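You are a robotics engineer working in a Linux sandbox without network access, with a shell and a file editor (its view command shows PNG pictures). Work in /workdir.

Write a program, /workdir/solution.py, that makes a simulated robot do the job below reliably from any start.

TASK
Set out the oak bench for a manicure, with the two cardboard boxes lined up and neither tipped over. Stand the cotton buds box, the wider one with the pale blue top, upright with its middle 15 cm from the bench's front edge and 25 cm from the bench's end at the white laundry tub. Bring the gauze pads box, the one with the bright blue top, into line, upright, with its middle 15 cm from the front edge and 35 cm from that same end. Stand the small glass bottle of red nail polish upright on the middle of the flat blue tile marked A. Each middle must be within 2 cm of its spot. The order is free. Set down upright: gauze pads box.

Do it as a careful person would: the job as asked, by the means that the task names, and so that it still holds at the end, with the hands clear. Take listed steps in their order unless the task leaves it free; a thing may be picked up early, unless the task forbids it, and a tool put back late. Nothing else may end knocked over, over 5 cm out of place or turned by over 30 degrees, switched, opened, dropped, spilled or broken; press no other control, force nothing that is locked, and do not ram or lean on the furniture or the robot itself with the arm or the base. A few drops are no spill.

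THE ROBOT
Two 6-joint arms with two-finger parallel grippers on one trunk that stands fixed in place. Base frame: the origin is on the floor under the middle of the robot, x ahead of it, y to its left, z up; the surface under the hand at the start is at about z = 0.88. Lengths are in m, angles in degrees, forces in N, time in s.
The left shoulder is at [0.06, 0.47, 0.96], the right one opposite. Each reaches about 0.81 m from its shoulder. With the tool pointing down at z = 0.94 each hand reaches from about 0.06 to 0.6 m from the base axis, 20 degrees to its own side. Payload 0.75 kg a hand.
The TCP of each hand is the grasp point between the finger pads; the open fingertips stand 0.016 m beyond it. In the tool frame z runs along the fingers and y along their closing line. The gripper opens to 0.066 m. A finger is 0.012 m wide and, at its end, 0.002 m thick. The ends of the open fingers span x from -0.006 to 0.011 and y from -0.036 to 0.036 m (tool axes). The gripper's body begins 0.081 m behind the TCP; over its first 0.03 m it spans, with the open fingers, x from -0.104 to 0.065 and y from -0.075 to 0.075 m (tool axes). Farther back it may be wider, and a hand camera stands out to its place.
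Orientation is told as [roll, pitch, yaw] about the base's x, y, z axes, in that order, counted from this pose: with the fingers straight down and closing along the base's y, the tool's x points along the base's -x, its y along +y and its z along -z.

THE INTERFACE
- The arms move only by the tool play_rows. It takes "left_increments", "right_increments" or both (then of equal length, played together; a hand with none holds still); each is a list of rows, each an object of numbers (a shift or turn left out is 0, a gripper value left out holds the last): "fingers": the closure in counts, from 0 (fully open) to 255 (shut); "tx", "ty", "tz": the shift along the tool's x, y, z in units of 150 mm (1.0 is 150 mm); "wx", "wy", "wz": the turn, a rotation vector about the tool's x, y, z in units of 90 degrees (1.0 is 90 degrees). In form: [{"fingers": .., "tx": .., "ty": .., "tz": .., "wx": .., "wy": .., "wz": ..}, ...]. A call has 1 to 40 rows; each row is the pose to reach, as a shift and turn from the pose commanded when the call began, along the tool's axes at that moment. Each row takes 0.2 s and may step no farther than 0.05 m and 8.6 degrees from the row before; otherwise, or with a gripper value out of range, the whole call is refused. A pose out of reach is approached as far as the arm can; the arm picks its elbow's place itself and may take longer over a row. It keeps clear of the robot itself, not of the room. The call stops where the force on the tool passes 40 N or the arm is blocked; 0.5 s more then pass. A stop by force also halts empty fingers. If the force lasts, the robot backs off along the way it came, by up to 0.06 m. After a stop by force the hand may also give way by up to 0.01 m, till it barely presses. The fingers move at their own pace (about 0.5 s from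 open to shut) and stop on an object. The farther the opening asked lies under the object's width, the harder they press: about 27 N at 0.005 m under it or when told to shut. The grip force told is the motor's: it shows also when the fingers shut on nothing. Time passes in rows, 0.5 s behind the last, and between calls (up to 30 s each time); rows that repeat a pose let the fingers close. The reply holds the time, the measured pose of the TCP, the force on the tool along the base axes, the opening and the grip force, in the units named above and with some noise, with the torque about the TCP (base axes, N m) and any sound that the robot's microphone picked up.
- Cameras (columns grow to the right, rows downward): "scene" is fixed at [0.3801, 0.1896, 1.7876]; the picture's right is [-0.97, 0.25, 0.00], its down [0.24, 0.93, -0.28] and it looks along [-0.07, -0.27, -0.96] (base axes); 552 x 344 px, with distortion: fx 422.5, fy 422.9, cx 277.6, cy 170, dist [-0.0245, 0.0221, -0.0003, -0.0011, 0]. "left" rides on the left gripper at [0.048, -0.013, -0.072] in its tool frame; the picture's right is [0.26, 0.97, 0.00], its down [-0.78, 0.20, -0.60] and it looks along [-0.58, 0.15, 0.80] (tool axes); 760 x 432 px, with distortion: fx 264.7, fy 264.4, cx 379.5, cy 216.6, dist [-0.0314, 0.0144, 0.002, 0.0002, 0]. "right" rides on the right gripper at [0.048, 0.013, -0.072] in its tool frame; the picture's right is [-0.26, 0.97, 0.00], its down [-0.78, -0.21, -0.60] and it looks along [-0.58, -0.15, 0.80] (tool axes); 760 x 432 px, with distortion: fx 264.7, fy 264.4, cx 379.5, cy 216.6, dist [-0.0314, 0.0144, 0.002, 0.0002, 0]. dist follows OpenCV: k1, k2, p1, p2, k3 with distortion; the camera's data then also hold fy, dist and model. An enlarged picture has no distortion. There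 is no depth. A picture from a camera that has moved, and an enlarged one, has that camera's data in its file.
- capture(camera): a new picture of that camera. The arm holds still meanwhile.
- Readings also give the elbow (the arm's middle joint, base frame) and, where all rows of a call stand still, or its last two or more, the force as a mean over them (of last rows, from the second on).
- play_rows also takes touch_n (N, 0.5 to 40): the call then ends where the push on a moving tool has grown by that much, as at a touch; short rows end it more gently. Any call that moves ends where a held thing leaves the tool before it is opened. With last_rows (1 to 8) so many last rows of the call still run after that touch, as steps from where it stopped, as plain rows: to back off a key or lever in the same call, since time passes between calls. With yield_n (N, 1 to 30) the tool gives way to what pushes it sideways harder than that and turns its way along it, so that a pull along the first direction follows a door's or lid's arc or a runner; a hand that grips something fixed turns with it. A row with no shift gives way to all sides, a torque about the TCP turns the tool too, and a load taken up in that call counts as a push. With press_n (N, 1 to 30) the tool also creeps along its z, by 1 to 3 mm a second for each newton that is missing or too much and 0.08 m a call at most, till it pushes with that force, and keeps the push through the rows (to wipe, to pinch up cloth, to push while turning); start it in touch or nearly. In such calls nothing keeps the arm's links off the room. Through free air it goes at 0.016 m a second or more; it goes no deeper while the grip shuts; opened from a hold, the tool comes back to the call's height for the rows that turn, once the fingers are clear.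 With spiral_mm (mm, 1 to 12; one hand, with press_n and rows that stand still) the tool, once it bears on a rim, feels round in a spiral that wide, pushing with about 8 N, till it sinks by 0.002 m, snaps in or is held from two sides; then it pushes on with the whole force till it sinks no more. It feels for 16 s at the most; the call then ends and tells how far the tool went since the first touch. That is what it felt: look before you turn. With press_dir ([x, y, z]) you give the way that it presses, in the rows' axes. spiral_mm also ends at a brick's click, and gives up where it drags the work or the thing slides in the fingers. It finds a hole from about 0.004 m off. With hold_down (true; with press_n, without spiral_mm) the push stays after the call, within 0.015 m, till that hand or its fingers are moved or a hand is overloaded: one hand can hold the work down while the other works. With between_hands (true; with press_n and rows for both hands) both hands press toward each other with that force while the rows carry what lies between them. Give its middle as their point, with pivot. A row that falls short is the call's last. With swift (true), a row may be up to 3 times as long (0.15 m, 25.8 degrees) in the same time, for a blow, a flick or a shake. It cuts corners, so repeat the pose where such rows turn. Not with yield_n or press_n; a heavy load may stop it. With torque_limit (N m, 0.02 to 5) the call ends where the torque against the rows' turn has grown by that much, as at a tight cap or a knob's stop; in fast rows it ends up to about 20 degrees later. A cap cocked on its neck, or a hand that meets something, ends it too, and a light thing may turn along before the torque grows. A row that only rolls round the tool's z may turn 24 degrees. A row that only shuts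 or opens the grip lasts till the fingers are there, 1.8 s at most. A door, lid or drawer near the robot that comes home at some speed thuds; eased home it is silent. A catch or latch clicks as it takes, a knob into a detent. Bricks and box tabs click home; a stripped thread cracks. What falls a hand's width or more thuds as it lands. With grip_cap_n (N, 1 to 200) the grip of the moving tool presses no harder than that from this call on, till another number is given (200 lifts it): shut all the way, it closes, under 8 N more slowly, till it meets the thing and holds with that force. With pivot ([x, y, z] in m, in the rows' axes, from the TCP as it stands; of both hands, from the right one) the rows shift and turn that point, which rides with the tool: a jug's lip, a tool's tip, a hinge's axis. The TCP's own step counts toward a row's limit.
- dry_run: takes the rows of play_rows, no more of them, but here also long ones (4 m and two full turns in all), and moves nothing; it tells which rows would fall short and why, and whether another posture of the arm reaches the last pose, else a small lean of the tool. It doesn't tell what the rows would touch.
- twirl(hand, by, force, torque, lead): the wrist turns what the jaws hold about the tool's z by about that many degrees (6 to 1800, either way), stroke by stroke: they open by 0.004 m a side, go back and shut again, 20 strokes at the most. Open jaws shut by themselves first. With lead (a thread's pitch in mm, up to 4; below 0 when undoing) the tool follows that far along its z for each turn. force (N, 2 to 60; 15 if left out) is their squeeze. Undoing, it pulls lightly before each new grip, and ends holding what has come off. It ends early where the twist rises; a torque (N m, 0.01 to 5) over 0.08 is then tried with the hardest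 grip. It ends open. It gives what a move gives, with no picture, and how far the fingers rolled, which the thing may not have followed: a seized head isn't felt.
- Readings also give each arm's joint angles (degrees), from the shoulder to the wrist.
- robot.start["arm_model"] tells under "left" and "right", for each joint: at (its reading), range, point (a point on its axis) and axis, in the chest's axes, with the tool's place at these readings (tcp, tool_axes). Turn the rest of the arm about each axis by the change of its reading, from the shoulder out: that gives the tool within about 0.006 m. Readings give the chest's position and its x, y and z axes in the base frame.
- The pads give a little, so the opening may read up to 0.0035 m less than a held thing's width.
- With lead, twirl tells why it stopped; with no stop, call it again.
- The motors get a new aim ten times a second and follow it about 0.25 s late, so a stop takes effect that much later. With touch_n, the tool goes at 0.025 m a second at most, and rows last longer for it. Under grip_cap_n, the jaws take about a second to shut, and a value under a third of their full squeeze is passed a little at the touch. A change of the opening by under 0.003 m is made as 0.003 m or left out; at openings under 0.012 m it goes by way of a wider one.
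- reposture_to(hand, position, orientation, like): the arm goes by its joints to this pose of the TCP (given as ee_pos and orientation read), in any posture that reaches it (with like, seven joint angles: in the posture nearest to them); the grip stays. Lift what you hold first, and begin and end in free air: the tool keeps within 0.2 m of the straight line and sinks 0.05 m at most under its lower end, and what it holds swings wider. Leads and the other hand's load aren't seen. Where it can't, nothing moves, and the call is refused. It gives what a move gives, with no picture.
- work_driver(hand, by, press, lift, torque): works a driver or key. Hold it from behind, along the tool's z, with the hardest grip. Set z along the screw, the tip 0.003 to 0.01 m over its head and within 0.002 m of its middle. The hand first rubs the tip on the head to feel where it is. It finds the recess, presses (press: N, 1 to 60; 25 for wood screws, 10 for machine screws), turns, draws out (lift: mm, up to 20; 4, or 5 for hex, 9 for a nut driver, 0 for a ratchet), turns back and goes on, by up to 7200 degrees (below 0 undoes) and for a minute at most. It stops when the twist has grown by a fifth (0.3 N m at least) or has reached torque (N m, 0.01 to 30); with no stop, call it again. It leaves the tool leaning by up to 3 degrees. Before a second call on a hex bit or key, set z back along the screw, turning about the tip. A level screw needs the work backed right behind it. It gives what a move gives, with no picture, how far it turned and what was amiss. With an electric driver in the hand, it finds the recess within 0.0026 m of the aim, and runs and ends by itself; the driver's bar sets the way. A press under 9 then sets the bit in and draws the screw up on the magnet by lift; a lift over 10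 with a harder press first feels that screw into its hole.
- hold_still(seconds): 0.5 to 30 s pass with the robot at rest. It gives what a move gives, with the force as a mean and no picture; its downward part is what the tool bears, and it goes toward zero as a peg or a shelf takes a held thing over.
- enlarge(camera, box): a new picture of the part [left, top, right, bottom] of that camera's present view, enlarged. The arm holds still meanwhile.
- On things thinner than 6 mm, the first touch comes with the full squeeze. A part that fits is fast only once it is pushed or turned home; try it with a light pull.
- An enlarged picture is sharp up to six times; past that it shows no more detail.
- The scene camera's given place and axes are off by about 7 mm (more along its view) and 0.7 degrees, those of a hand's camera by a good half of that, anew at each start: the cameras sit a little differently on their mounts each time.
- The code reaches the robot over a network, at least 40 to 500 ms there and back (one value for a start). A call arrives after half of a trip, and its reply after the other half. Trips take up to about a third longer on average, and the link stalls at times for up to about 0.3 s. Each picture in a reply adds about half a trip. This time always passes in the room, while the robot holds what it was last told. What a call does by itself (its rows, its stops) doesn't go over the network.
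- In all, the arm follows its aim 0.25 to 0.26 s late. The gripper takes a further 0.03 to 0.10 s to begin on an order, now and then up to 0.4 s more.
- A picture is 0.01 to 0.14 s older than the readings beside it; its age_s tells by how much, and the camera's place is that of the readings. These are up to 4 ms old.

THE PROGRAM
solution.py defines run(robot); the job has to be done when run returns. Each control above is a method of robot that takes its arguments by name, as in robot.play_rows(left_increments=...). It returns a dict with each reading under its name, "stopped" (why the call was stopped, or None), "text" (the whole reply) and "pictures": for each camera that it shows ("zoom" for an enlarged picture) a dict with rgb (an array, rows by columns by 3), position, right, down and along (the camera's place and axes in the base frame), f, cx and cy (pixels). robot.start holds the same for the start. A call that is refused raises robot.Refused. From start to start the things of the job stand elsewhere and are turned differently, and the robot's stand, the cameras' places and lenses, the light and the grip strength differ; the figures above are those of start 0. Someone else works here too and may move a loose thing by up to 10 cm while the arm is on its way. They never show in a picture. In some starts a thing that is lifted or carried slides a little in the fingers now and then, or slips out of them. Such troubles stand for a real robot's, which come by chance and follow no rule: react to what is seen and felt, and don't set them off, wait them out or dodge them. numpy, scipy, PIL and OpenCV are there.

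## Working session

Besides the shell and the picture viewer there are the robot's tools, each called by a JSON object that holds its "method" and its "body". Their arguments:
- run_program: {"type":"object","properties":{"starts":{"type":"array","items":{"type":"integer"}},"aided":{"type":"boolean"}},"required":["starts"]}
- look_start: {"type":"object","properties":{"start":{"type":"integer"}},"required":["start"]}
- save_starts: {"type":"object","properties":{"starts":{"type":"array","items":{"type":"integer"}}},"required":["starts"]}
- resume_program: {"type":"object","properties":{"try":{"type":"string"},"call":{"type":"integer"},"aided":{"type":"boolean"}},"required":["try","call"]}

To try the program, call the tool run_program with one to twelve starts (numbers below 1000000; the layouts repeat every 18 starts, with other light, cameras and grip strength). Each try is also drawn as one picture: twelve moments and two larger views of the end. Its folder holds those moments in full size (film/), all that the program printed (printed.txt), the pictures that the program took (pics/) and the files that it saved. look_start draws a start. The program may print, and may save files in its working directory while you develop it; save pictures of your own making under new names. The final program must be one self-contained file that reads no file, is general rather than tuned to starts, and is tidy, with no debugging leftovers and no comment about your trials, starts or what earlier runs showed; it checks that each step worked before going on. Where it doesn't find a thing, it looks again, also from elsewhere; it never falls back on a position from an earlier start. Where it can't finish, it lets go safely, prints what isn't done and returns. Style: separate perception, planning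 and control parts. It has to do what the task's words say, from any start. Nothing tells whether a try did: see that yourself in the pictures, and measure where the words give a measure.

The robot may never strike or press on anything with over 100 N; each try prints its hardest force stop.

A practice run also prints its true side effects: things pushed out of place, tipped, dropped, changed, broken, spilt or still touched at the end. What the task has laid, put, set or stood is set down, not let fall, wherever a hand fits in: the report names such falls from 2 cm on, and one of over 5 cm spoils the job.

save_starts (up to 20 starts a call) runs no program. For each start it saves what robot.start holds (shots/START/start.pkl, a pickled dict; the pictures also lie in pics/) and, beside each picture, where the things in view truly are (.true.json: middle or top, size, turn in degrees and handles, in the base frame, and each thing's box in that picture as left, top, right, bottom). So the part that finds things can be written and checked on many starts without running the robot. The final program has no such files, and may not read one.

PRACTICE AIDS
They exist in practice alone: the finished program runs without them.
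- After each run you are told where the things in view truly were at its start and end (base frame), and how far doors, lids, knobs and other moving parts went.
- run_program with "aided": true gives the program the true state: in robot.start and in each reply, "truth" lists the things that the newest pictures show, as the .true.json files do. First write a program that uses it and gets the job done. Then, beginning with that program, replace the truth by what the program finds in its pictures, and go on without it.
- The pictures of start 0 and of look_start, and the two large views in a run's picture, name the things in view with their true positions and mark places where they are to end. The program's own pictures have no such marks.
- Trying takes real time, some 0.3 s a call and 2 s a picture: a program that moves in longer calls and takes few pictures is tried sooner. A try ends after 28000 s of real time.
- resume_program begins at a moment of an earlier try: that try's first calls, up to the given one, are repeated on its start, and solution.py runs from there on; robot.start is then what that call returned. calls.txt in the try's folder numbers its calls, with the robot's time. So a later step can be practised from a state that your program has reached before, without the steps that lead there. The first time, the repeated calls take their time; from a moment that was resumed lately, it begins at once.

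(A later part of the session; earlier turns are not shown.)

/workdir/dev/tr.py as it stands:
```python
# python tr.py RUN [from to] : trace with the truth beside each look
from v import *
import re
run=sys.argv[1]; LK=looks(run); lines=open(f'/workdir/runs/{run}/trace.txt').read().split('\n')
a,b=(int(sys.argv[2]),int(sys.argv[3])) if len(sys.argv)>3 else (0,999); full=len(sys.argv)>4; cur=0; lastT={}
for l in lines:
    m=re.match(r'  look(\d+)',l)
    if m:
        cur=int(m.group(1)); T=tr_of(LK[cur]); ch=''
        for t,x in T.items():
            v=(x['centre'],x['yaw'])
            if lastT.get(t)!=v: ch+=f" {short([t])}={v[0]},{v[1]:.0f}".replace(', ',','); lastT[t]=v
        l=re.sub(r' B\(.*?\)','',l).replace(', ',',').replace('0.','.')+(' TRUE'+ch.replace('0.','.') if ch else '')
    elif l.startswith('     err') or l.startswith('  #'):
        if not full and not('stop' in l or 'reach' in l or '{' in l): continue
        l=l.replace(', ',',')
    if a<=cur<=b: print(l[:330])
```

{"method": "run_program", "body": {"starts": [52,53,54,55,56,57,58,59,60,61,62,65]}}

```text
start 52: the program ran to its end; ended at 386 s after 208 calls; force stops 0; side effects: nail polish bottle tipped; picture: runs/011_start52/film.png
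truly, at the start (base frame, m): cotton buds box middle [0.454, 0.177, 0.92], turned -90.0 degrees; oak bench top [0.6, 0.6, 0.88], turned -90.0 degrees; gauze pads box middle [0.433, 0.316, 0.922], turned -90.0 degrees; nail polish bottle middle [0.548, 0.0, 0.915], turned -90.0 degrees; bath letter tile middle [0.639, 0.123, 0.887], turned 158.0 degrees; baby bib middle [0.622, 0.273, 0.881], its own corners [[0.53, 0.178, 0.881], [0.697, 0.167, 0.881], [0.71, 0.363, 0.881], [0.543, 0.374, 0.881]], 100% lying open; washing sponge middle [0.615, 0.43, 0.897]; lid middle [0.548, 0.0, 0.937], turned -90.0 degrees; tablet tin lid middle [0.625, 0.53, 0.919], turned to -0.0 degrees (shut 0.0, open 125.0); tablet tin middle [0.625, 0.53, 0.897], turned -94.0 degrees; ultraviolet sanitiser door middle [0.749, 0.358, 0.97], turned to 0.0 degrees (shut 0.0, open 110.0); teething ring middle [0.615, 0.645, 0.887], turned -90.0 degrees; label printer power button middle [0.782, 0.123, 0.936], slid to -0.0 (shut 0.0, open 0.002)
truly, at the end (base frame, m): cotton buds box middle [0.409, -0.065, 0.92], turned -91.0 degrees; oak bench top [0.6, 0.6, 0.88], turned -90.0 degrees; gauze pads box middle [0.408, 0.037, 0.922], turned -90.0 degrees; nail polish bottle middle [0.58, 0.108, 0.894], turned -137.0 degrees; bath letter tile middle [0.645, 0.133, 0.887], turned 144.0 degrees; tablet tin lid middle [0.625, 0.53, 0.919], turned to -0.0 degrees (shut 0.0, open 125.0); washing sponge middle [0.615, 0.43, 0.897]; tablet tin middle [0.625, 0.53, 0.897], turned -94.0 degrees; teething ring middle [0.615, 0.645, 0.887], turned -90.0 degrees; bottle teat middle [0.57, 0.73, 0.898], turned -90.0 degrees
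truly, parts that move: tablet tin lid turns from 0 (shut) to 125 (open) degrees: -0 at the start, -0 to -0 on the way, -0 at the end; ultraviolet sanitiser door turns from 0 (shut) to 110 (open) degrees: 0 at the start, 0 to 0 on the way, 0 at the end; label printer power button slides from 0 (shut) to 2 (open) mm: -0 at the start, -0 to -0 on the way, -0 at the end; label printer print button slides from 0 (shut) to 2 (open) mm: -0 at the start, -0 to -0 on the way, -0 at the end; kettle switch turns from 0 (shut) to 14 (open) degrees: 0 at the start, 0 to 0 on the way, 0 at the end; label tape cover turns from 0 (shut) to 105 (open) degrees: -0 at the start, -0 to -0 on the way, -0 at the end; kettle lid turns from 0 (shut) to 82 (open) degrees: -0 at the start, -0 to -0 on the way, -0 at the end; ultraviolet sanitiser start button slides from 0 (shut) to 2 (open) mm: -0 at the start, -0 to -0 on the way, -0 at the end
Setback: the nail polish bottle no longer shows where the fingers took it.
Setback: the nail polish bottle no longer shows where the fingers took it.
Setback: the cotton buds box no longer shows where the fingers took it.
Setback: the cotton buds box no longer shows where the fingers took it.
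Not done: the nail polish bottle is not on its spot.

start 53: the program ran to its end; ended at 133 s after 92 calls; force stops 0; side effects: none; picture: runs/011_start53/film.png
truly, at the start (base frame, m): cotton buds box middle [0.409, 0.011, 0.92], turned -90.0 degrees; gauze pads box middle [0.39, 0.138, 0.922], turned -90.0 degrees; nail polish bottle middle [0.51, -0.2, 0.915], turned -90.0 degrees; bath letter tile middle [0.486, -0.117, 0.887], turned -23.0 degrees; lid middle [0.51, -0.2, 0.937], turned -90.0 degrees; baby bib middle [0.572, 0.073, 0.881], its own corners [[0.48, -0.022, 0.881], [0.647, -0.033, 0.881], [0.66, 0.163, 0.881], [0.493, 0.174, 0.881]], 100% lying open; washing sponge middle [0.565, 0.23, 0.897]; tablet tin lid middle [0.575, 0.33, 0.919], turned to -0.0 degrees (shut 0.0, open 125.0); tablet tin middle [0.575, 0.33, 0.897], turned -94.0 degrees; ultraviolet sanitiser door middle [0.699, 0.158, 0.97], turned to 0.0 degrees (shut 0.0, open 110.0)
truly, at the end (base frame, m): cotton buds box middle [0.358, -0.258, 0.92], turned -89.0 degrees; gauze pads box middle [0.359, -0.156, 0.922], turned -90.0 degrees; nail polish bottle middle [0.485, -0.118, 0.929], turned -83.0 degrees; bath letter tile middle [0.486, -0.117, 0.887], turned -23.0 degrees; lid middle [0.485, -0.118, 0.951], turned -83.0 degrees
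truly, parts that move: tablet tin lid turns from 0 (shut) to 125 (open) degrees: -0 at the start, -0 to -0 on the way, -0 at the end; ultraviolet sanitiser door turns from 0 (shut) to 110 (open) degrees: 0 at the start, 0 to 0 on the way, 0 at the end; label printer print button slides from 0 (shut) to 2 (open) mm: -0 at the start, -0 to -0 on the way, -0 at the end; kettle switch turns from 0 (shut) to 14 (open) degrees: 0 at the start, 0 to 0 on the way, 0 at the end; label printer power button slides from 0 (shut) to 2 (open) mm: -0 at the start, -0 to -0 on the way, -0 at the end; kettle lid turns from 0 (shut) to 82 (open) degrees: -0 at the start, -0 to -0 on the way, -0 at the end; label tape cover turns from 0 (shut) to 105 (open) degrees: -0 at the start, -0 to -0 on the way, -0 at the end

start 54: the program ran to its end; ended at 148 s after 100 calls; force stops 0; side effects: none; picture: runs/011_start54/film.png
truly, at the start (base frame, m): cotton buds box middle [0.393, 0.038, 0.92], turned -90.0 degrees; gauze pads box middle [0.358, 0.174, 0.922], turned -90.0 degrees; nail polish bottle middle [0.491, -0.15, 0.915], turned -90.0 degrees; bath letter tile middle [0.581, -0.069, 0.887], turned 3.0 degrees; lid middle [0.565, 0.75, 1.008], turned -50.0 degrees; lid middle [0.577, 0.67, 1.008], turned -30.0 degrees; baby bottle middle [0.565, 0.75, 0.938], turned -50.0 degrees; baby bottle middle [0.577, 0.67, 0.938], turned -30.0 degrees; lid middle [0.491, -0.15, 0.937], turned -90.0 degrees; baby bottle middle [0.577, 0.84, 0.938], turned -70.0 degrees; baby dummy middle [0.595, 0.59, 0.898], turned -60.0 degrees; baby muslin middle [0.361, 0.949, 0.881], its own corners [[0.195, 1.096, 0.88], [0.214, 0.794, 0.883], [0.517, 0.807, 0.881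], [0.499, 1.109, 0.882]], 100% lying open; baby bottle middle [0.565, 0.92, 0.938], turned -90.0 degrees; formula water tank middle [0.795, 0.673, 0.987], turned -90.0 degrees; measuring jug middle [0.562, 1.06, 0.935], turned 110.0 degrees
truly, at the end (base frame, m): cotton buds box middle [0.361, -0.219, 0.92], turned -89.0 degrees; gauze pads box middle [0.36, -0.115, 0.922], turned -89.0 degrees; nail polish bottle middle [0.579, -0.07, 0.929], turned -104.0 degrees; bath letter tile middle [0.581, -0.068, 0.887], turned 3.0 degrees
truly, parts that move: kettle switch turns from 0 (shut) to 14 (open) degrees: 0 at the start, 0 to 0 on the way, 0 at the end; label printer print button slides from 0 (shut) to 2 (open) mm: -0 at the start, -0 to -0 on the way, -0 at the end; label printer power button slides from 0 (shut) to 2 (open) mm: -0 at the start, -0 to -0 on the way, -0 at the end; kettle lid turns from 0 (shut) to 82 (open) degrees: -0 at the start, -0 to -0 on the way, -0 at the end; label tape cover turns from 0 (shut) to 105 (open) degrees: -0 at the start, -0 to -0 on the way, -0 at the end; ultraviolet sanitiser start button slides from 0 (shut) to 2 (open) mm: -0 at the start, -0 to -0 on the way, -0 at the end; ultraviolet sanitiser door turns from 0 (shut) to 110 (open) degrees: 0 at the start, 0 to 0 on the way, 0 at the end; tablet tin lid turns from 0 (shut) to 125 (open) degrees: -0 at the start, -0 to -0 on the way, -0 at the end
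Setback: the gauze pads box no longer shows where the fingers took it.

start 55: the program ran to its end; ended at 144 s after 91 calls; force stops 0; side effects: none; picture: runs/011_start55/film.png
truly, at the start (base frame, m): cotton buds box middle [0.423, 0.042, 0.92], turned -90.0 degrees; oak bench top [0.55, 0.45, 0.88], turned -90.0 degrees; gauze pads box middle [0.371, 0.135, 0.922], turned -90.0 degrees; nail polish bottle middle [0.529, -0.15, 0.915], turned -90.0 degrees; bath letter tile middle [0.513, -0.063, 0.887], turned -100.0 degrees; lid middle [0.529, -0.15, 0.937], turned -90.0 degrees; baby bib middle [0.572, 0.123, 0.881], its own corners [[0.48, 0.028, 0.881], [0.647, 0.017, 0.881], [0.66, 0.213, 0.881], [0.493, 0.224, 0.881]], 100% lying open; washing sponge middle [0.565, 0.28, 0.897]; tablet tin lid middle [0.575, 0.38, 0.919], turned to -0.0 degrees (shut 0.0, open 125.0); ultraviolet sanitiser door middle [0.699, 0.208, 0.97], turned to 0.0 degrees (shut 0.0, open 110.0); tablet tin middle [0.575, 0.38, 0.897], turned -94.0 degrees; kettle switch middle [0.683, -0.327, 0.918], turned to 0.0 degrees (shut 0.0, open 14.0); label printer power button middle [0.732, -0.027, 0.936], slid to -0.0 (shut 0.0, open 0.002); label printer print button middle [0.732, -0.093, 0.936], slid to -0.0 (shut 0.0, open 0.002); kettle lid middle [0.781, -0.275, 1.095], turned to -0.0 degrees (shut 0.0, open 82.0)
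truly, at the end (base frame, m): cotton buds box middle [0.359, -0.214, 0.92], turned -90.0 degrees; gauze pads box middle [0.359, -0.104, 0.922], turned -92.0 degrees; nail polish bottle middle [0.514, -0.063, 0.929], turned -83.0 degrees; bath letter tile middle [0.513, -0.063, 0.887], turned -101.0 degrees; washing sponge middle [0.565, 0.28, 0.897]
truly, parts that move: tablet tin lid turns from 0 (shut) to 125 (open) degrees: -0 at the start, -0 to -0 on the way, -0 at the end; ultraviolet sanitiser door turns from 0 (shut) to 110 (open) degrees: 0 at the start, 0 to 0 on the way, 0 at the end; kettle switch turns from 0 (shut) to 14 (open) degrees: 0 at the start, 0 to 0 on the way, 0 at the end; label printer power button slides from 0 (shut) to 2 (open) mm: -0 at the start, -0 to -0 on the way, -0 at the end; label printer print button slides from 0 (shut) to 2 (open) mm: -0 at the start, -0 to -0 on the way, -0 at the end; kettle lid turns from 0 (shut) to 82 (open) degrees: -0 at the start, -0 to -0 on the way, -0 at the end; label tape cover turns from 0 (shut) to 105 (open) degrees: -0 at the start, -0 to -0 on the way, -0 at the end; ultraviolet sanitiser start button slides from 0 (shut) to 2 (open) mm: -0 at the start, -0 to -0 on the way, -0 at the end
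Setback: the cotton buds box does not show in front of the hand.

start 56: the program ran to its end; ended at 125 s after 81 calls; force stops 0; side effects: none; picture: runs/011_start56/film.png
truly, at the start (base frame, m): cotton buds box middle [0.41, -0.022, 0.92], turned -90.0 degrees; gauze pads box middle [0.352, 0.06, 0.922], turned -90.0 degrees; nail polish bottle middle [0.51, -0.222, 0.915], turned -90.0 degrees; bath letter tile middle [0.528, -0.11, 0.887], turned -36.0 degrees; lid middle [0.51, -0.222, 0.937], turned -90.0 degrees; baby bib middle [0.572, 0.073, 0.881], its own corners [[0.48, -0.022, 0.881], [0.647, -0.033, 0.881], [0.66, 0.163, 0.881], [0.493, 0.174, 0.881]], 100% lying open; washing sponge middle [0.565, 0.23, 0.897]; kettle switch middle [0.683, -0.377, 0.918], turned to 0.0 degrees (shut 0.0, open 14.0); tablet tin lid middle [0.575, 0.33, 0.919], turned to -0.0 degrees (shut 0.0, open 125.0); label printer print button middle [0.732, -0.143, 0.936], slid to -0.0 (shut 0.0, open 0.002); tablet tin middle [0.575, 0.33, 0.897], turned -94.0 degrees; ultraviolet sanitiser door middle [0.699, 0.158, 0.97], turned to 0.0 degrees (shut 0.0, open 110.0); kettle middle [0.78, -0.353, 0.994], turned -90.0 degrees
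truly, at the end (base frame, m): cotton buds box middle [0.361, -0.268, 0.92], turned -89.0 degrees; gauze pads box middle [0.365, -0.155, 0.922], turned -89.0 degrees; nail polish bottle middle [0.528, -0.109, 0.929], turned -81.0 degrees; bath letter tile middle [0.528, -0.11, 0.887], turned -36.0 degrees; lid middle [0.577, 0.62, 1.008], turned -30.0 degrees; lid middle [0.565, 0.7, 1.008], turned -50.0 degrees; baby bottle middle [0.577, 0.62, 0.938], turned -30.0 degrees; teething ring middle [0.565, 0.445, 0.887], turned -90.0 degrees; baby dummy middle [0.595, 0.54, 0.898], turned -60.0 degrees; tablet tin lid middle [0.575, 0.33, 0.919], turned to -0.0 degrees (shut 0.0, open 125.0); baby bottle middle [0.565, 0.7, 0.938], turned -50.0 degrees; tablet tin middle [0.575, 0.33, 0.897], turned -94.0 degrees; lid middle [0.528, -0.109, 0.951], turned -81.0 degrees; washing sponge middle [0.565, 0.23, 0.897]
truly, parts that move: kettle switch turns from 0 (shut) to 14 (open) degrees: 0 at the start, 0 to 0 on the way, 0 at the end; tablet tin lid turns from 0 (shut) to 125 (open) degrees: -0 at the start, -0 to -0 on the way, -0 at the end; label printer print button slides from 0 (shut) to 2 (open) mm: -0 at the start, -0 to -0 on the way, -0 at the end; ultraviolet sanitiser door turns from 0 (shut) to 110 (open) degrees: 0 at the start, 0 to 0 on the way, 0 at the end; label printer power button slides from 0 (shut) to 2 (open) mm: -0 at the start, -0 to -0 on the way, -0 at the end; label tape cover turns from 0 (shut) to 105 (open) degrees: -0 at the start, -0 to -0 on the way, -0 at the end; kettle lid turns from 0 (shut) to 82 (open) degrees: -0 at the start, -0 to -0 on the way, -0 at the end; ultraviolet sanitiser start button slides from 0 (shut) to 2 (open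) mm: -0 at the start, -0 to -0 on the way, -0 at the end

start 57: the program ran to its end; ended at 164 s after 100 calls; force stops 0; side effects: none; picture: runs/011_start57/film.png
truly, at the start (base frame, m): cotton buds box middle [0.394, -0.015, 0.92], turned -90.0 degrees; oak bench top [0.55, 0.4, 0.88], turned -90.0 degrees; gauze pads box middle [0.374, 0.112, 0.922], turned -90.0 degrees; nail polish bottle middle [0.497, -0.2, 0.915], turned -90.0 degrees; bath letter tile middle [0.568, -0.163, 0.887], turned 18.0 degrees; lid middle [0.497, -0.2, 0.937], turned -90.0 degrees; baby bib middle [0.572, 0.073, 0.881], its own corners [[0.48, -0.022, 0.881], [0.647, -0.033, 0.881], [0.66, 0.163, 0.881], [0.493, 0.174, 0.881]], 100% lying open; washing sponge middle [0.565, 0.23, 0.897]; tablet tin lid middle [0.575, 0.33, 0.919], turned to -0.0 degrees (shut 0.0, open 125.0); ultraviolet sanitiser door middle [0.699, 0.158, 0.97], turned to 0.0 degrees (shut 0.0, open 110.0); tablet tin middle [0.575, 0.33, 0.897], turned -94.0 degrees
truly, at the end (base frame, m): cotton buds box middle [0.359, -0.274, 0.92], turned -90.0 degrees; oak bench top [0.55, 0.4, 0.88], turned -90.0 degrees; gauze pads box middle [0.361, -0.162, 0.922], turned -89.0 degrees; nail polish bottle middle [0.566, -0.163, 0.929], turned -91.0 degrees; bath letter tile middle [0.568, -0.163, 0.887], turned 18.0 degrees; bottle teat middle [0.52, 0.53, 0.898], turned -90.0 degrees; teething ring middle [0.565, 0.445, 0.887], turned -90.0 degrees; baby dummy middle [0.595, 0.54, 0.898], turned -60.0 degrees; tablet tin lid middle [0.575, 0.33, 0.919], turned to -0.0 degrees (shut 0.0, open 125.0); tablet tin middle [0.575, 0.33, 0.897], turned -94.0 degrees; lid middle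 [0.566, -0.163, 0.951], turned -91.0 degrees; washing sponge middle [0.565, 0.23, 0.897]
truly, parts that move: tablet tin lid turns from 0 (shut) to 125 (open) degrees: -0 at the start, -0 to -0 on the way, -0 at the end; ultraviolet sanitiser door turns from 0 (shut) to 110 (open) degrees: 0 at the start, 0 to 0 on the way, 0 at the end; kettle switch turns from 0 (shut) to 14 (open) degrees: 0 at the start, 0 to 0 on the way, 0 at the end; label printer print button slides from 0 (shut) to 2 (open) mm: -0 at the start, -0 to -0 on the way, -0 at the end; label printer power button slides from 0 (shut) to 2 (open) mm: -0 at the start, -0 to -0 on the way, -0 at the end; label tape cover turns from 0 (shut) to 105 (open) degrees: -0 at the start, -0 to -0 on the way, -0 at the end; kettle lid turns from 0 (shut) to 82 (open) degrees: -0 at the start, -0 to -0 on the way, -0 at the end; ultraviolet sanitiser start button slides from 0 (shut) to 2 (open) mm: -0 at the start, -0 to -0 on the way, -0 at the end

start 58: the program ran to its end; ended at 145 s after 92 calls; force stops 0; side effects: none; picture: runs/011_start58/film.png
truly, at the start (base frame, m): cotton buds box middle [0.41, 0.045, 0.92], turned -90.0 degrees; gauze pads box middle [0.39, 0.184, 0.922], turned -90.0 degrees; nail polish bottle middle [0.529, -0.15, 0.915], turned -90.0 degrees; bath letter tile middle [0.607, -0.041, 0.887], turned 160.0 degrees; lid middle [0.529, -0.15, 0.937], turned -90.0 degrees; baby bib middle [0.572, 0.123, 0.881], its own corners [[0.48, 0.028, 0.881], [0.647, 0.017, 0.881], [0.661, 0.213, 0.881], [0.493, 0.224, 0.881]], 100% lying open; washing sponge middle [0.565, 0.28, 0.897]; tablet tin lid middle [0.575, 0.38, 0.919], turned to -0.0 degrees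 (shut 0.0, open 125.0); ultraviolet sanitiser start button middle [0.704, 0.148, 1.073], slid to -0.0 (shut 0.0, open 0.002); tablet tin middle [0.575, 0.38, 0.897], turned -94.0 degrees; ultraviolet sanitiser door middle [0.699, 0.208, 0.97], turned to 0.0 degrees (shut 0.0, open 110.0); kettle switch middle [0.683, -0.328, 0.918], turned to 0.0 degrees (shut 0.0, open 14.0); label printer power button middle [0.732, -0.027, 0.936], slid to -0.0 (shut 0.0, open 0.002)
truly, at the end (base frame, m): cotton buds box middle [0.358, -0.214, 0.92], turned -89.0 degrees; gauze pads box middle [0.356, -0.11, 0.922], turned -91.0 degrees; nail polish bottle middle [0.608, -0.043, 0.929], turned -48.0 degrees; bath letter tile middle [0.607, -0.041, 0.887], turned 160.0 degrees; tablet tin lid middle [0.575, 0.38, 0.919], turned to -0.0 degrees (shut 0.0, open 125.0); tablet tin middle [0.575, 0.38, 0.897], turned -94.0 degrees; washing sponge middle [0.565, 0.28, 0.897]
truly, parts that move: tablet tin lid turns from 0 (shut) to 125 (open) degrees: -0 at the start, -0 to -0 on the way, -0 at the end; ultraviolet sanitiser start button slides from 0 (shut) to 2 (open) mm: -0 at the start, -0 to -0 on the way, -0 at the end; ultraviolet sanitiser door turns from 0 (shut) to 110 (open) degrees: 0 at the start, 0 to 0 on the way, 0 at the end; kettle switch turns from 0 (shut) to 14 (open) degrees: 0 at the start, 0 to 0 on the way, 0 at the end; label printer power button slides from 0 (shut) to 2 (open) mm: -0 at the start, -0 to -0 on the way, -0 at the end; label printer print button slides from 0 (shut) to 2 (open) mm: -0 at the start, -0 to -0 on the way, -0 at the end; label tape cover turns from 0 (shut) to 105 (open) degrees: -0 at the start, -0 to -0 on the way, -0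 at the end; kettle lid turns from 0 (shut) to 82 (open) degrees: -0 at the start, -0 to -0 on the way, -0 at the end

start 59: the program ran to its end; ended at 162 s after 100 calls; force stops 0; side effects: none; picture: runs/011_start59/film.png
truly, at the start (base frame, m): cotton buds box middle [0.393, 0.027, 0.92], turned -90.0 degrees; gauze pads box middle [0.378, 0.188, 0.922], turned -90.0 degrees; nail polish bottle middle [0.528, -0.15, 0.915], turned -90.0 degrees; bath letter tile middle [0.522, -0.057, 0.887], turned 158.0 degrees; lid middle [0.528, -0.15, 0.937], turned -90.0 degrees; lid middle [0.565, 0.75, 1.008], turned -50.0 degrees; lid middle [0.577, 0.67, 1.008], turned -30.0 degrees; bottle teat middle [0.52, 0.58, 0.898], turned -90.0 degrees; baby bottle middle [0.565, 0.75, 0.938], turned -50.0 degrees; baby bottle middle [0.577, 0.67, 0.938], turned -30.0 degrees; baby bottle middle [0.577, 0.84, 0.938], turned -70.0 degrees; baby dummy middle [0.595, 0.59, 0.898], turned -60.0 degrees; baby muslin middle [0.361, 0.949, 0.881], its own corners [[0.195, 1.096, 0.88], [0.214, 0.794, 0.883], [0.517, 0.807, 0.881], [0.499, 1.109, 0.882]], 100% lying open; teething ring middle [0.565, 0.495, 0.887], turned -90.0 degrees; baby bottle middle [0.565, 0.92, 0.938], turned -90.0 degrees; kettle switch middle [0.683, -0.328, 0.918], turned to 0.0 degrees (shut 0.0, open 14.0)
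truly, at the end (base frame, m): cotton buds box middle [0.36, -0.207, 0.92], turned -90.0 degrees; gauze pads box middle [0.36, -0.105, 0.922], turned -90.0 degrees; nail polish bottle middle [0.521, -0.056, 0.929], turned -83.0 degrees; bath letter tile middle [0.522, -0.057, 0.887], turned 158.0 degrees
truly, parts that move: kettle switch turns from 0 (shut) to 14 (open) degrees: 0 at the start, 0 to 0 on the way, 0 at the end; label printer print button slides from 0 (shut) to 2 (open) mm: -0 at the start, -0 to -0 on the way, -0 at the end; kettle lid turns from 0 (shut) to 82 (open) degrees: -0 at the start, -0 to -0 on the way, -0 at the end; label printer power button slides from 0 (shut) to 2 (open) mm: -0 at the start, -0 to -0 on the way, -0 at the end; label tape cover turns from 0 (shut) to 105 (open) degrees: -0 at the start, -0 to -0 on the way, -0 at the end; ultraviolet sanitiser start button slides from 0 (shut) to 2 (open) mm: -0 at the start, -0 to -0 on the way, -0 at the end; ultraviolet sanitiser door turns from 0 (shut) to 110 (open) degrees: 0 at the start, 0 to 0 on the way, 0 at the end; tablet tin lid turns from 0 (shut) to 125 (open) degrees: -0 at the start, -0 to -0 on the way, -0 at the end
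Setback: the cotton buds box does not show in front of the hand.

start 60: the program ran to its end; ended at 181 s after 115 calls; force stops 0; side effects: none; picture: runs/011_start60/film.png
truly, at the start (base frame, m): cotton buds box middle [0.409, 0.066, 0.92], turned -90.0 degrees; gauze pads box middle [0.355, 0.098, 0.922], turned -90.0 degrees; nail polish bottle middle [0.51, -0.17, 0.915], turned -90.0 degrees; bath letter tile middle [0.46, -0.073, 0.887], turned 135.0 degrees; lid middle [0.51, -0.17, 0.937], turned -90.0 degrees; baby bib middle [0.572, 0.123, 0.881], its own corners [[0.48, 0.028, 0.881], [0.647, 0.017, 0.881], [0.661, 0.213, 0.881], [0.493, 0.224, 0.881]], 100% lying open; washing sponge middle [0.565, 0.28, 0.897]
truly, at the end (base frame, m): cotton buds box middle [0.36, -0.211, 0.92], turned -90.0 degrees; gauze pads box middle [0.364, -0.105, 0.922], turned -92.0 degrees; nail polish bottle middle [0.462, -0.075, 0.929], turned -79.0 degrees; bath letter tile middle [0.46, -0.073, 0.887], turned 135.0 degrees; washing sponge middle [0.565, 0.28, 0.897]; lid middle [0.462, -0.075, 0.951], turned -79.0 degrees
truly, parts that move: tablet tin lid turns from 0 (shut) to 125 (open) degrees: -0 at the start, -0 to -0 on the way, -0 at the end; kettle switch turns from 0 (shut) to 14 (open) degrees: 0 at the start, 0 to 0 on the way, 0 at the end; label printer print button slides from 0 (shut) to 2 (open) mm: -0 at the start, -0 to -0 on the way, -0 at the end; label printer power button slides from 0 (shut) to 2 (open) mm: -0 at the start, -0 to -0 on the way, -0 at the end; kettle lid turns from 0 (shut) to 82 (open) degrees: -0 at the start, -0 to -0 on the way, -0 at the end; label tape cover turns from 0 (shut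) to 105 (open) degrees: -0 at the start, -0 to -0 on the way, -0 at the end; ultraviolet sanitiser start button slides from 0 (shut) to 2 (open) mm: -0 at the start, -0 to -0 on the way, -0 at the end; ultraviolet sanitiser door turns from 0 (shut) to 110 (open) degrees: 0 at the start, 0 to 0 on the way, 0 at the end
Setback: the cotton buds box is no longer where it was.

start 61: the program ran to its end; ended at 159 s after 99 calls; force stops 0; side effects: none; picture: runs/011_start61/film.png
truly, at the start (base frame, m): cotton buds box middle [0.394, 0.091, 0.92], turned -90.0 degrees; gauze pads box middle [0.384, 0.231, 0.922], turned -90.0 degrees; nail polish bottle middle [0.494, -0.1, 0.915], turned -90.0 degrees; bath letter tile middle [0.493, -0.016, 0.887], turned -43.0 degrees; lid middle [0.494, -0.1, 0.937], turned -90.0 degrees; baby bib middle [0.572, 0.173, 0.881], its own corners [[0.48, 0.078, 0.881], [0.647, 0.067, 0.881], [0.66, 0.263, 0.881], [0.493, 0.274, 0.881]], 100% lying open; washing sponge middle [0.565, 0.33, 0.897]; ultraviolet sanitiser door middle [0.699, 0.258, 0.97], turned to 0.0 degrees (shut 0.0, open 110.0); tablet tin lid middle [0.575, 0.43, 0.919], turned to -0.0 degrees (shut 0.0, open 125.0); kettle switch middle [0.683, -0.277, 0.918], turned to 0.0 degrees (shut 0.0, open 14.0); tablet tin middle [0.575, 0.43, 0.897], turned -94.0 degrees; label printer power button middle [0.732, 0.023, 0.936], slid to -0.0 (shut 0.0, open 0.002); label printer print button middle [0.732, -0.043, 0.936], slid to -0.0 (shut 0.0, open 0.002)
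truly, at the end (base frame, m): cotton buds box middle [0.361, -0.169, 0.92], turned -89.0 degrees; gauze pads box middle [0.359, -0.059, 0.922], turned -91.0 degrees; nail polish bottle middle [0.49, -0.017, 0.929], turned -83.0 degrees; bath letter tile middle [0.494, -0.015, 0.887], turned -43.0 degrees
truly, parts that move: ultraviolet sanitiser door turns from 0 (shut) to 110 (open) degrees: 0 at the start, 0 to 0 on the way, 0 at the end; tablet tin lid turns from 0 (shut) to 125 (open) degrees: -0 at the start, -0 to -0 on the way, -0 at the end; kettle switch turns from 0 (shut) to 14 (open) degrees: 0 at the start, 0 to 0 on the way, 0 at the end; label printer power button slides from 0 (shut) to 2 (open) mm: -0 at the start, -0 to -0 on the way, -0 at the end; label printer print button slides from 0 (shut) to 2 (open) mm: -0 at the start, -0 to -0 on the way, -0 at the end; label tape cover turns from 0 (shut) to 105 (open) degrees: -0 at the start, -0 to -0 on the way, -0 at the end; kettle lid turns from 0 (shut) to 82 (open) degrees: -0 at the start, -0 to -0 on the way, -0 at the end; ultraviolet sanitiser start button slides from 0 (shut) to 2 (open) mm: -0 at the start, -0 to -0 on the way, -0 at the end
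Setback: the cotton buds box no longer shows where the fingers took it.

start 62: the program ran to its end; ended at 187 s after 115 calls; force stops 0; side effects: none; picture: runs/011_start62/film.png
truly, at the start (base frame, m): cotton buds box middle [0.394, 0.146, 0.92], turned -90.0 degrees; oak bench top [0.55, 0.55, 0.88], turned -90.0 degrees; gauze pads box middle [0.351, 0.287, 0.922], turned -90.0 degrees; nail polish bottle middle [0.51, -0.05, 0.915], turned -90.0 degrees; bath letter tile middle [0.584, 0.069, 0.887], turned -74.0 degrees; lid middle [0.51, -0.05, 0.937], turned -90.0 degrees; baby bib middle [0.572, 0.223, 0.881], its own corners [[0.48, 0.128, 0.881], [0.647, 0.117, 0.881], [0.66, 0.313, 0.881], [0.493, 0.324, 0.881]], 100% lying open; washing sponge middle [0.565, 0.38, 0.897]; ultraviolet sanitiser start button middle [0.704, 0.248, 1.073], slid to -0.0 (shut 0.0, open 0.002); ultraviolet sanitiser door middle [0.699, 0.308, 0.97], turned to 0.0 degrees (shut 0.0, open 110.0)
truly, at the end (base frame, m): cotton buds box middle [0.363, -0.12, 0.92], turned -89.0 degrees; oak bench top [0.55, 0.55, 0.88], turned -90.0 degrees; gauze pads box middle [0.36, -0.013, 0.922], turned -91.0 degrees; nail polish bottle middle [0.584, 0.069, 0.929], turned -78.0 degrees; bath letter tile middle [0.584, 0.069, 0.887], turned -74.0 degrees; tablet tin lid middle [0.575, 0.48, 0.919], turned to -0.0 degrees (shut 0.0, open 125.0); tablet tin middle [0.575, 0.48, 0.897], turned -94.0 degrees; bottle teat middle [0.52, 0.68, 0.898], turned -90.0 degrees; teething ring middle [0.565, 0.595, 0.887], turned -90.0 degrees; washing sponge middle [0.565, 0.38, 0.897]
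truly, parts that move: ultraviolet sanitiser start button slides from 0 (shut) to 2 (open) mm: -0 at the start, -0 to -0 on the way, -0 at the end; ultraviolet sanitiser door turns from 0 (shut) to 110 (open) degrees: 0 at the start, 0 to 0 on the way, 0 at the end; tablet tin lid turns from 0 (shut) to 125 (open) degrees: -0 at the start, -0 to -0 on the way, -0 at the end; label printer print button slides from 0 (shut) to 2 (open) mm: -0 at the start, -0 to -0 on the way, -0 at the end; label printer power button slides from 0 (shut) to 2 (open) mm: -0 at the start, -0 to -0 on the way, -0 at the end; label tape cover turns from 0 (shut) to 105 (open) degrees: -0 at the start, -0 to -0 on the way, -0 at the end; kettle switch turns from 0 (shut) to 14 (open) degrees: 0 at the start, 0 to 0 on the way, 0 at the end; kettle lid turns from 0 (shut) to 82 (open) degrees: -0 at the start, -0 to -0 on the way, -0 at the end
Setback: the cotton buds box does not show in front of the hand.
Setback: the cotton buds box no longer shows where the fingers took it.

start 65: the program ran to its end; ended at 235 s after 142 calls; force stops 0; side effects: none; picture: runs/011_start65/film.png
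truly, at the start (base frame, m): cotton buds box middle [0.448, 0.115, 0.92], turned -90.0 degrees; gauze pads box middle [0.439, 0.238, 0.922], turned -90.0 degrees; nail polish bottle middle [0.55, -0.1, 0.915], turned -90.0 degrees; bath letter tile middle [0.625, 0.024, 0.887], turned -52.0 degrees; lid middle [0.55, -0.1, 0.937], turned -90.0 degrees; baby bib middle [0.622, 0.173, 0.881], its own corners [[0.53, 0.078, 0.881], [0.697, 0.067, 0.881], [0.71, 0.263, 0.881], [0.543, 0.274, 0.881]], 100% lying open
truly, at the end (base frame, m): cotton buds box middle [0.41, -0.166, 0.92], turned -90.0 degrees; gauze pads box middle [0.413, -0.062, 0.922], turned -90.0 degrees; nail polish bottle middle [0.626, 0.025, 0.929], turned -72.0 degrees; bath letter tile middle [0.626, 0.024, 0.887], turned -52.0 degrees; tablet tin middle [0.625, 0.43, 0.897], turned -94.0 degrees; washing sponge middle [0.615, 0.33, 0.897]
truly, parts that move: tablet tin lid turns from 0 (shut) to 125 (open) degrees: -0 at the start, -0 to -0 on the way, -0 at the end; kettle switch turns from 0 (shut) to 14 (open) degrees: 0 at the start, 0 to 0 on the way, 0 at the end; label printer print button slides from 0 (shut) to 2 (open) mm: -0 at the start, -0 to -0 on the way, -0 at the end; label printer power button slides from 0 (shut) to 2 (open) mm: -0 at the start, -0 to -0 on the way, -0 at the end; kettle lid turns from 0 (shut) to 82 (open) degrees: -0 at the start, -0 to -0 on the way, -0 at the end; label tape cover turns from 0 (shut) to 105 (open) degrees: -0 at the start, -0 to -0 on the way, -0 at the end; ultraviolet sanitiser start button slides from 0 (shut) to 2 (open) mm: -0 at the start, -0 to -0 on the way, -0 at the end; ultraviolet sanitiser door turns from 0 (shut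) to 110 (open) degrees: 0 at the start, 0 to 0 on the way, 0 at the end
```

```bash
cd /workdir/dev; python sum.py 011; python tr.py 011_start52 7 24 full | cut -c1-150 | sed 's/ c(.*g([^)]*)//' | awk '/PLAN/{n++} n<3' | head -75
```

```text
011_52 L16  c(-0,-4) g(-1,-1) bL50 !slid20.4 bL50 !slidNone LO LO LO LO LO cL21~ !slid20.1 LO LO LO LO LO cR35 !slid18.2 LO LO LO LO LO cR28 LO LO LO LO LO gL21 LO LO LO LO LO !olish bottle is not on its spot.
011_53 L17  c(2,-1) g(2,2) bR20 cR28 gL49
011_54 L0  c(1,-9) g(1,-5) bR40 cR35 gL42 !slid18.0 gL42
011_55 L1  c(-1,-4) g(-0,6) bR35 cR42 !s not show in front of the hand. cR21 gL42
011_56 L2  c(2,-8) g(5,6) bR25 cR28 gR28
011_57 L3  c(-1,-11) g(1,1) bR30 cR21 gL21~ gR14
011_58 L4  c(-1,-5) g(-3,-1) bR50 cR35 gL42
011_59 L5  c(3,-1) g(3,2) bR35 cR35 !s not show in front of the hand. cR21 gL42 LO LO
011_60 L6  c(-0,-3) g(4,3) bR25 cR35 !s box is no longer where it was. cL35~ cR7 gL42
011_61 L7  c(2,-8) g(-0,2) bR35 cR42 !slid21.8 cR42 gL35
011_62 L8  c(3,-8) g(1,-1) bL50 cL14~ !s not show in front of the hand. cR49 !slid-7.1 cR49 gL28
011_65 L11  c(1,-6) g(4,-0) bR30~ bL55 cL21~ cR21 gL42
  look7 left E cost0 e[-2.8,-8.7,.7][1.8,-3.7,-2.1] t(.646,.127,70)
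PRINT Setback: the nail polish bottle no longer shows where the fingers took it.
CLEAR_HANDS
SET_DOWN
  #16 play l n5 t29.4 p[0.5637,0.004,0.9536] o[-5.6,-47.2,-36.8] F[-19.2,17.9,-1.7] w0.0155 g8.4  
     err [0.9,-1.4,2.5] [-0.3,-0.3,0.1]
  #17 play l n2 t30.8 p[0.5631,0.0045,0.9494] o[-5.5,-46.6,-36.9] F[-6.6,4.4,1.9] w0.066 g0.0  
  #18 play l n10 t33.4 p[0.5157,0.0513,1.0266] o[-5.8,-47.1,-36.9] F[16.3,-14.7,0.1] w0.066 g0.1  
     err [-0.5,0.8,2.1] [-0.5,-0.3,-0.2]
SURVEY_BENCH
  #19 play l n21 t38.2 p[0.2981,0.4989,1.1178] o[-0.1,0.1,0.1] F[0.7,-1.2,-10.1] w0.066 g0.1  
     err [-1.9,-1.1,-2.2] [-0.1,0.1,0.1]
  look8 scene EFbcgt cost11 e[4.5,12.2,19.3][-.2,-.7,.4] b(.562,-.002,-33) t(.645,.126,69)
PLAN nail polish bottle left lean50 grip[0.0, 0.0, 52.0] [ 0.562 -0.002 -0.755]->[ 0.645  0.126 -0.531] cost2.7 True
CLOSE_IN
  #21 play l n22 t43.5 p[0.516,0.0536,1.0047] o[-5.4,-48.7,-37.0] F[2.1,-1.6,6.5] w0.066 g0.1  
     err [1.9,-0.5,2.1] [-0.1,-0.4,0.0]
  look9 left Ebt cost8 e[-2.7,-8.9,2.2][2.0,-4.0,-1.4] b(.562,-.003,-45) t(.646,.126,69)
  #23 play l n6 t45.6 p[0.5346,0.0336,0.9755] o[-6.4,-48.4,-37.0] F[-15.8,12.7,-1.3] w0.066 g0.0  
     err [0.9,-1.2,2.1] [-0.2,-0.1,0.0]
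  look10 left Ebt cost9 e[-2.1,-1.2,1.8][2.1,-4.1,-1.0] b(.562,-.003,-48) t(.646,.127,69)
  #25 play l n8 t48.1 p[0.5633,0.0075,0.929] o[-6.1,-47.8,-37.8] F[-20.8,15.9,-0.8] w0.066 g0.2  
     err [-0.3,0.2,-1.2] [0.5,0.1,-0.2]
  look11 left Eb cost2 e[-2.2,-8.8,1.7][2.1,-3.9,-1.0] b(.562,-.003,-49) t(.646,.127,69)
GRASP
  #27 play l n2 t52.8 p[0.5644,0.0077,0.9287] o[-6.2,-47.6,-37.7] F[-11.9,8.7,0.0] w0.0157 g8.5  
CARRY
  #28 play l n5 t54.5 p[0.5614,0.0071,0.9389] o[-6.3,-45.9,-37.6] F[-1.4,3.3,-9.8] w0.0157 g8.9  
     err [-1.7,0.8,-14.8] [1.0,1.4,0.0]
  #29 play l n2 t55.5 p[0.5632,0.0055,0.9548] o[-5.7,-47.9,-38.1] F[15.7,-13.0,-2.3] w0.0157 g8.8  
     err [0.1,-0.8,1.1] [0.1,-0.4,-0.0]
  HOLD [-0.5, 0.0, 0.0] [-0.0, 0.4, -0.0]
  look12 left E cost0 e[-2.1,-8.5,1.7][2.0,-3.9,-1.0] t(.646,.127,69)
  look13 scene EFcgt cost6 e[4.6,12.8,21.1][-.2,-.7,.3] t(.646,.126,69)
  #32 play l n10 t58.8 p[0.6226,0.0856,0.951] o[-5.2,-46.4,-30.3] F[21.9,-14.3,-2.3] w0.0157 g8.8  
     err [-1.0,0.9,-2.7] [0.3,-0.0,-0.0]
  HOLD [-0.6, 0.0, 0.1] [-0.0, 0.3, 0.0]
  look14 left Et cost2 e[.6,-7.5,2.3][2.5,-3.6,-1.2] t(.646,.126,69)
  look15 scene EFgt cost2 e[4.2,13.0,21.1][-.2,-.7,.4] t(.646,.125,71)
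  #35 play l n5 t61.4 p[0.6283,0.0962,0.9529] o[-5.8,-46.9,-28.6] F[22.5,-14.7,-0.3] w0.0131 g0.1  
     err [0.9,-1.0,-0.3] [0.2,0.1,-0.3]
  HOLD None
  look16 left Et cost2 e[.5,-8.0,1.7][2.5,-3.6,-.9] t(.645,.127,66)
PRINT Setback: the nail polish bottle no longer shows where the fingers took it.
CLEAR_HANDS
SET_DOWN
  #37 play l n9 t62.9 p[0.6282,0.0968,0.9534] o[-6.7,-47.1,-27.5] F[0.6,-1.7,-0.3] w0.0 g18.4 stopped in row 1 (left hand): the held thing left the to
  #38 repo l n0 t63.7 p[0.628,0.0966,0.9483] o[-6.7,-46.6,-27.5] F[1.7,-1.9,4.0] w0.0 g18.0  
  #39 play l n2 t65.0 p[0.6274,0.097,0.9462] o[-6.7,-46.4,-27.5] F[1.9,-1.0,4.8] w0.066 g0.0  
  #40 play l n10 t67.6 p[0.5765,0.1368,1.0223] o[-6.9,-46.5,-27.1] F[18.6,-12.0,-0.2] w0.066 g0.1  
     err [1.7,0.6,1.0] [-0.2,-0.0,0.3]
SURVEY_BENCH
  #41 play l n20 t72.2 p[0.2983,0.4986,1.1208] o[-0.1,-0.4,-0.4] F[0.0,-1.7,-9.9] w0.066 g0.0  
     err [-1.7,-1.4,0.8] [-0.1,-0.4,-0.4]
  look17 scene EFcgt cost11 e[3.9,14.0,21.5][-.2,-.7,.4] t(.652,.137,54)
  look18 scene EFcgt cost12 e[3.8,13.7,2.1][-.2,-.7,.3] t(.652,.138,55)
  #44 play r n15 t76.2 p[0.3301,-0.25,1.1201] o[-0.4,0.4,-70.2] F[-11.4,-10.4,-13.2] w0.066 g0.0  
     err [0.1,0.0,0.1] [0.2,0.5,-0.2]
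  look19 right EF cost1 e[1.6,-.6,2.5][1.1,-1.1,.3] t(.652,.138,55)
  #46 play r n15 t80.1 p[0.2808,-0.4202,1.119] o[0.1,0.2,-0.1] F[6.0,3.3,2.7] w0.066 g0.1  
     err [0.8,-0.2,-1.0] [0.1,0.2,-0.1]
  #47 play r n13 t83.2 p[0.3001,-0.1504,1.1207] o[-0.2,0.1,-0.1] F[-10.0,-16.5,-14.3] w0.066 g0.0  
     err [0.1,-0.4,0.7] [-0.2,0.1,-0.1]
  look20 right EFc cost4 e[2.3,-1.0,5.9][1.8,.1,.1] t(.652,.138,55)
  #49 play r n13 t86.7 p[0.2825,-0.4193,1.1196] o[0.1,-0.4,-0.1] F[11.6,4.9,7.1] w0.066 g0.1  
     err [2.5,0.7,-0.4] [0.1,-0.4,-0.1]
  #50 play r n14 t90.0 p[0.3589,-0.2009,1.1185] o[0.2,0.2,59.9] F[-14.4,-13.3,-14.2] w0.066 g0.0  
     err [-1.1,-0.9,-1.5] [-0.1,0.3,-0.1]
  look21 right EFcgt cost14 e[3.6,-1.6,6.0][2.1,-.4,.1] t(.651,.138,55)
  #52 play r n14 t93.7 p[0.2792,-0.4204,1.1192] o[0.0,0.2,0.0] F[10.3,4.6,7.9] w0.066 g0.1  
     err [-0.8,-0.4,-0.8] [0.0,0.2,0.0]
  #53 play l n15 t97.3 p[0.2975,0.1508,1.1215] o[-0.2,-0.2,0.1] F[-10.5,15.7,-13.4] w0.066 g0.0  
     err [-2.5,0.8,1.5] [-0.2,-0.2,0.1]
  look22 left Fcgt cost18 e[1.3,-4.4,1.7][.6,-3.7,-.2] t(.650,.139,55)
  #55 play l n15 t101.2 p[0.2988,0.4999,1.1196] o[-0.3,0.0,-0.1] F[-7.2,-2.5,-7.8] w0.066 g0.1  
```

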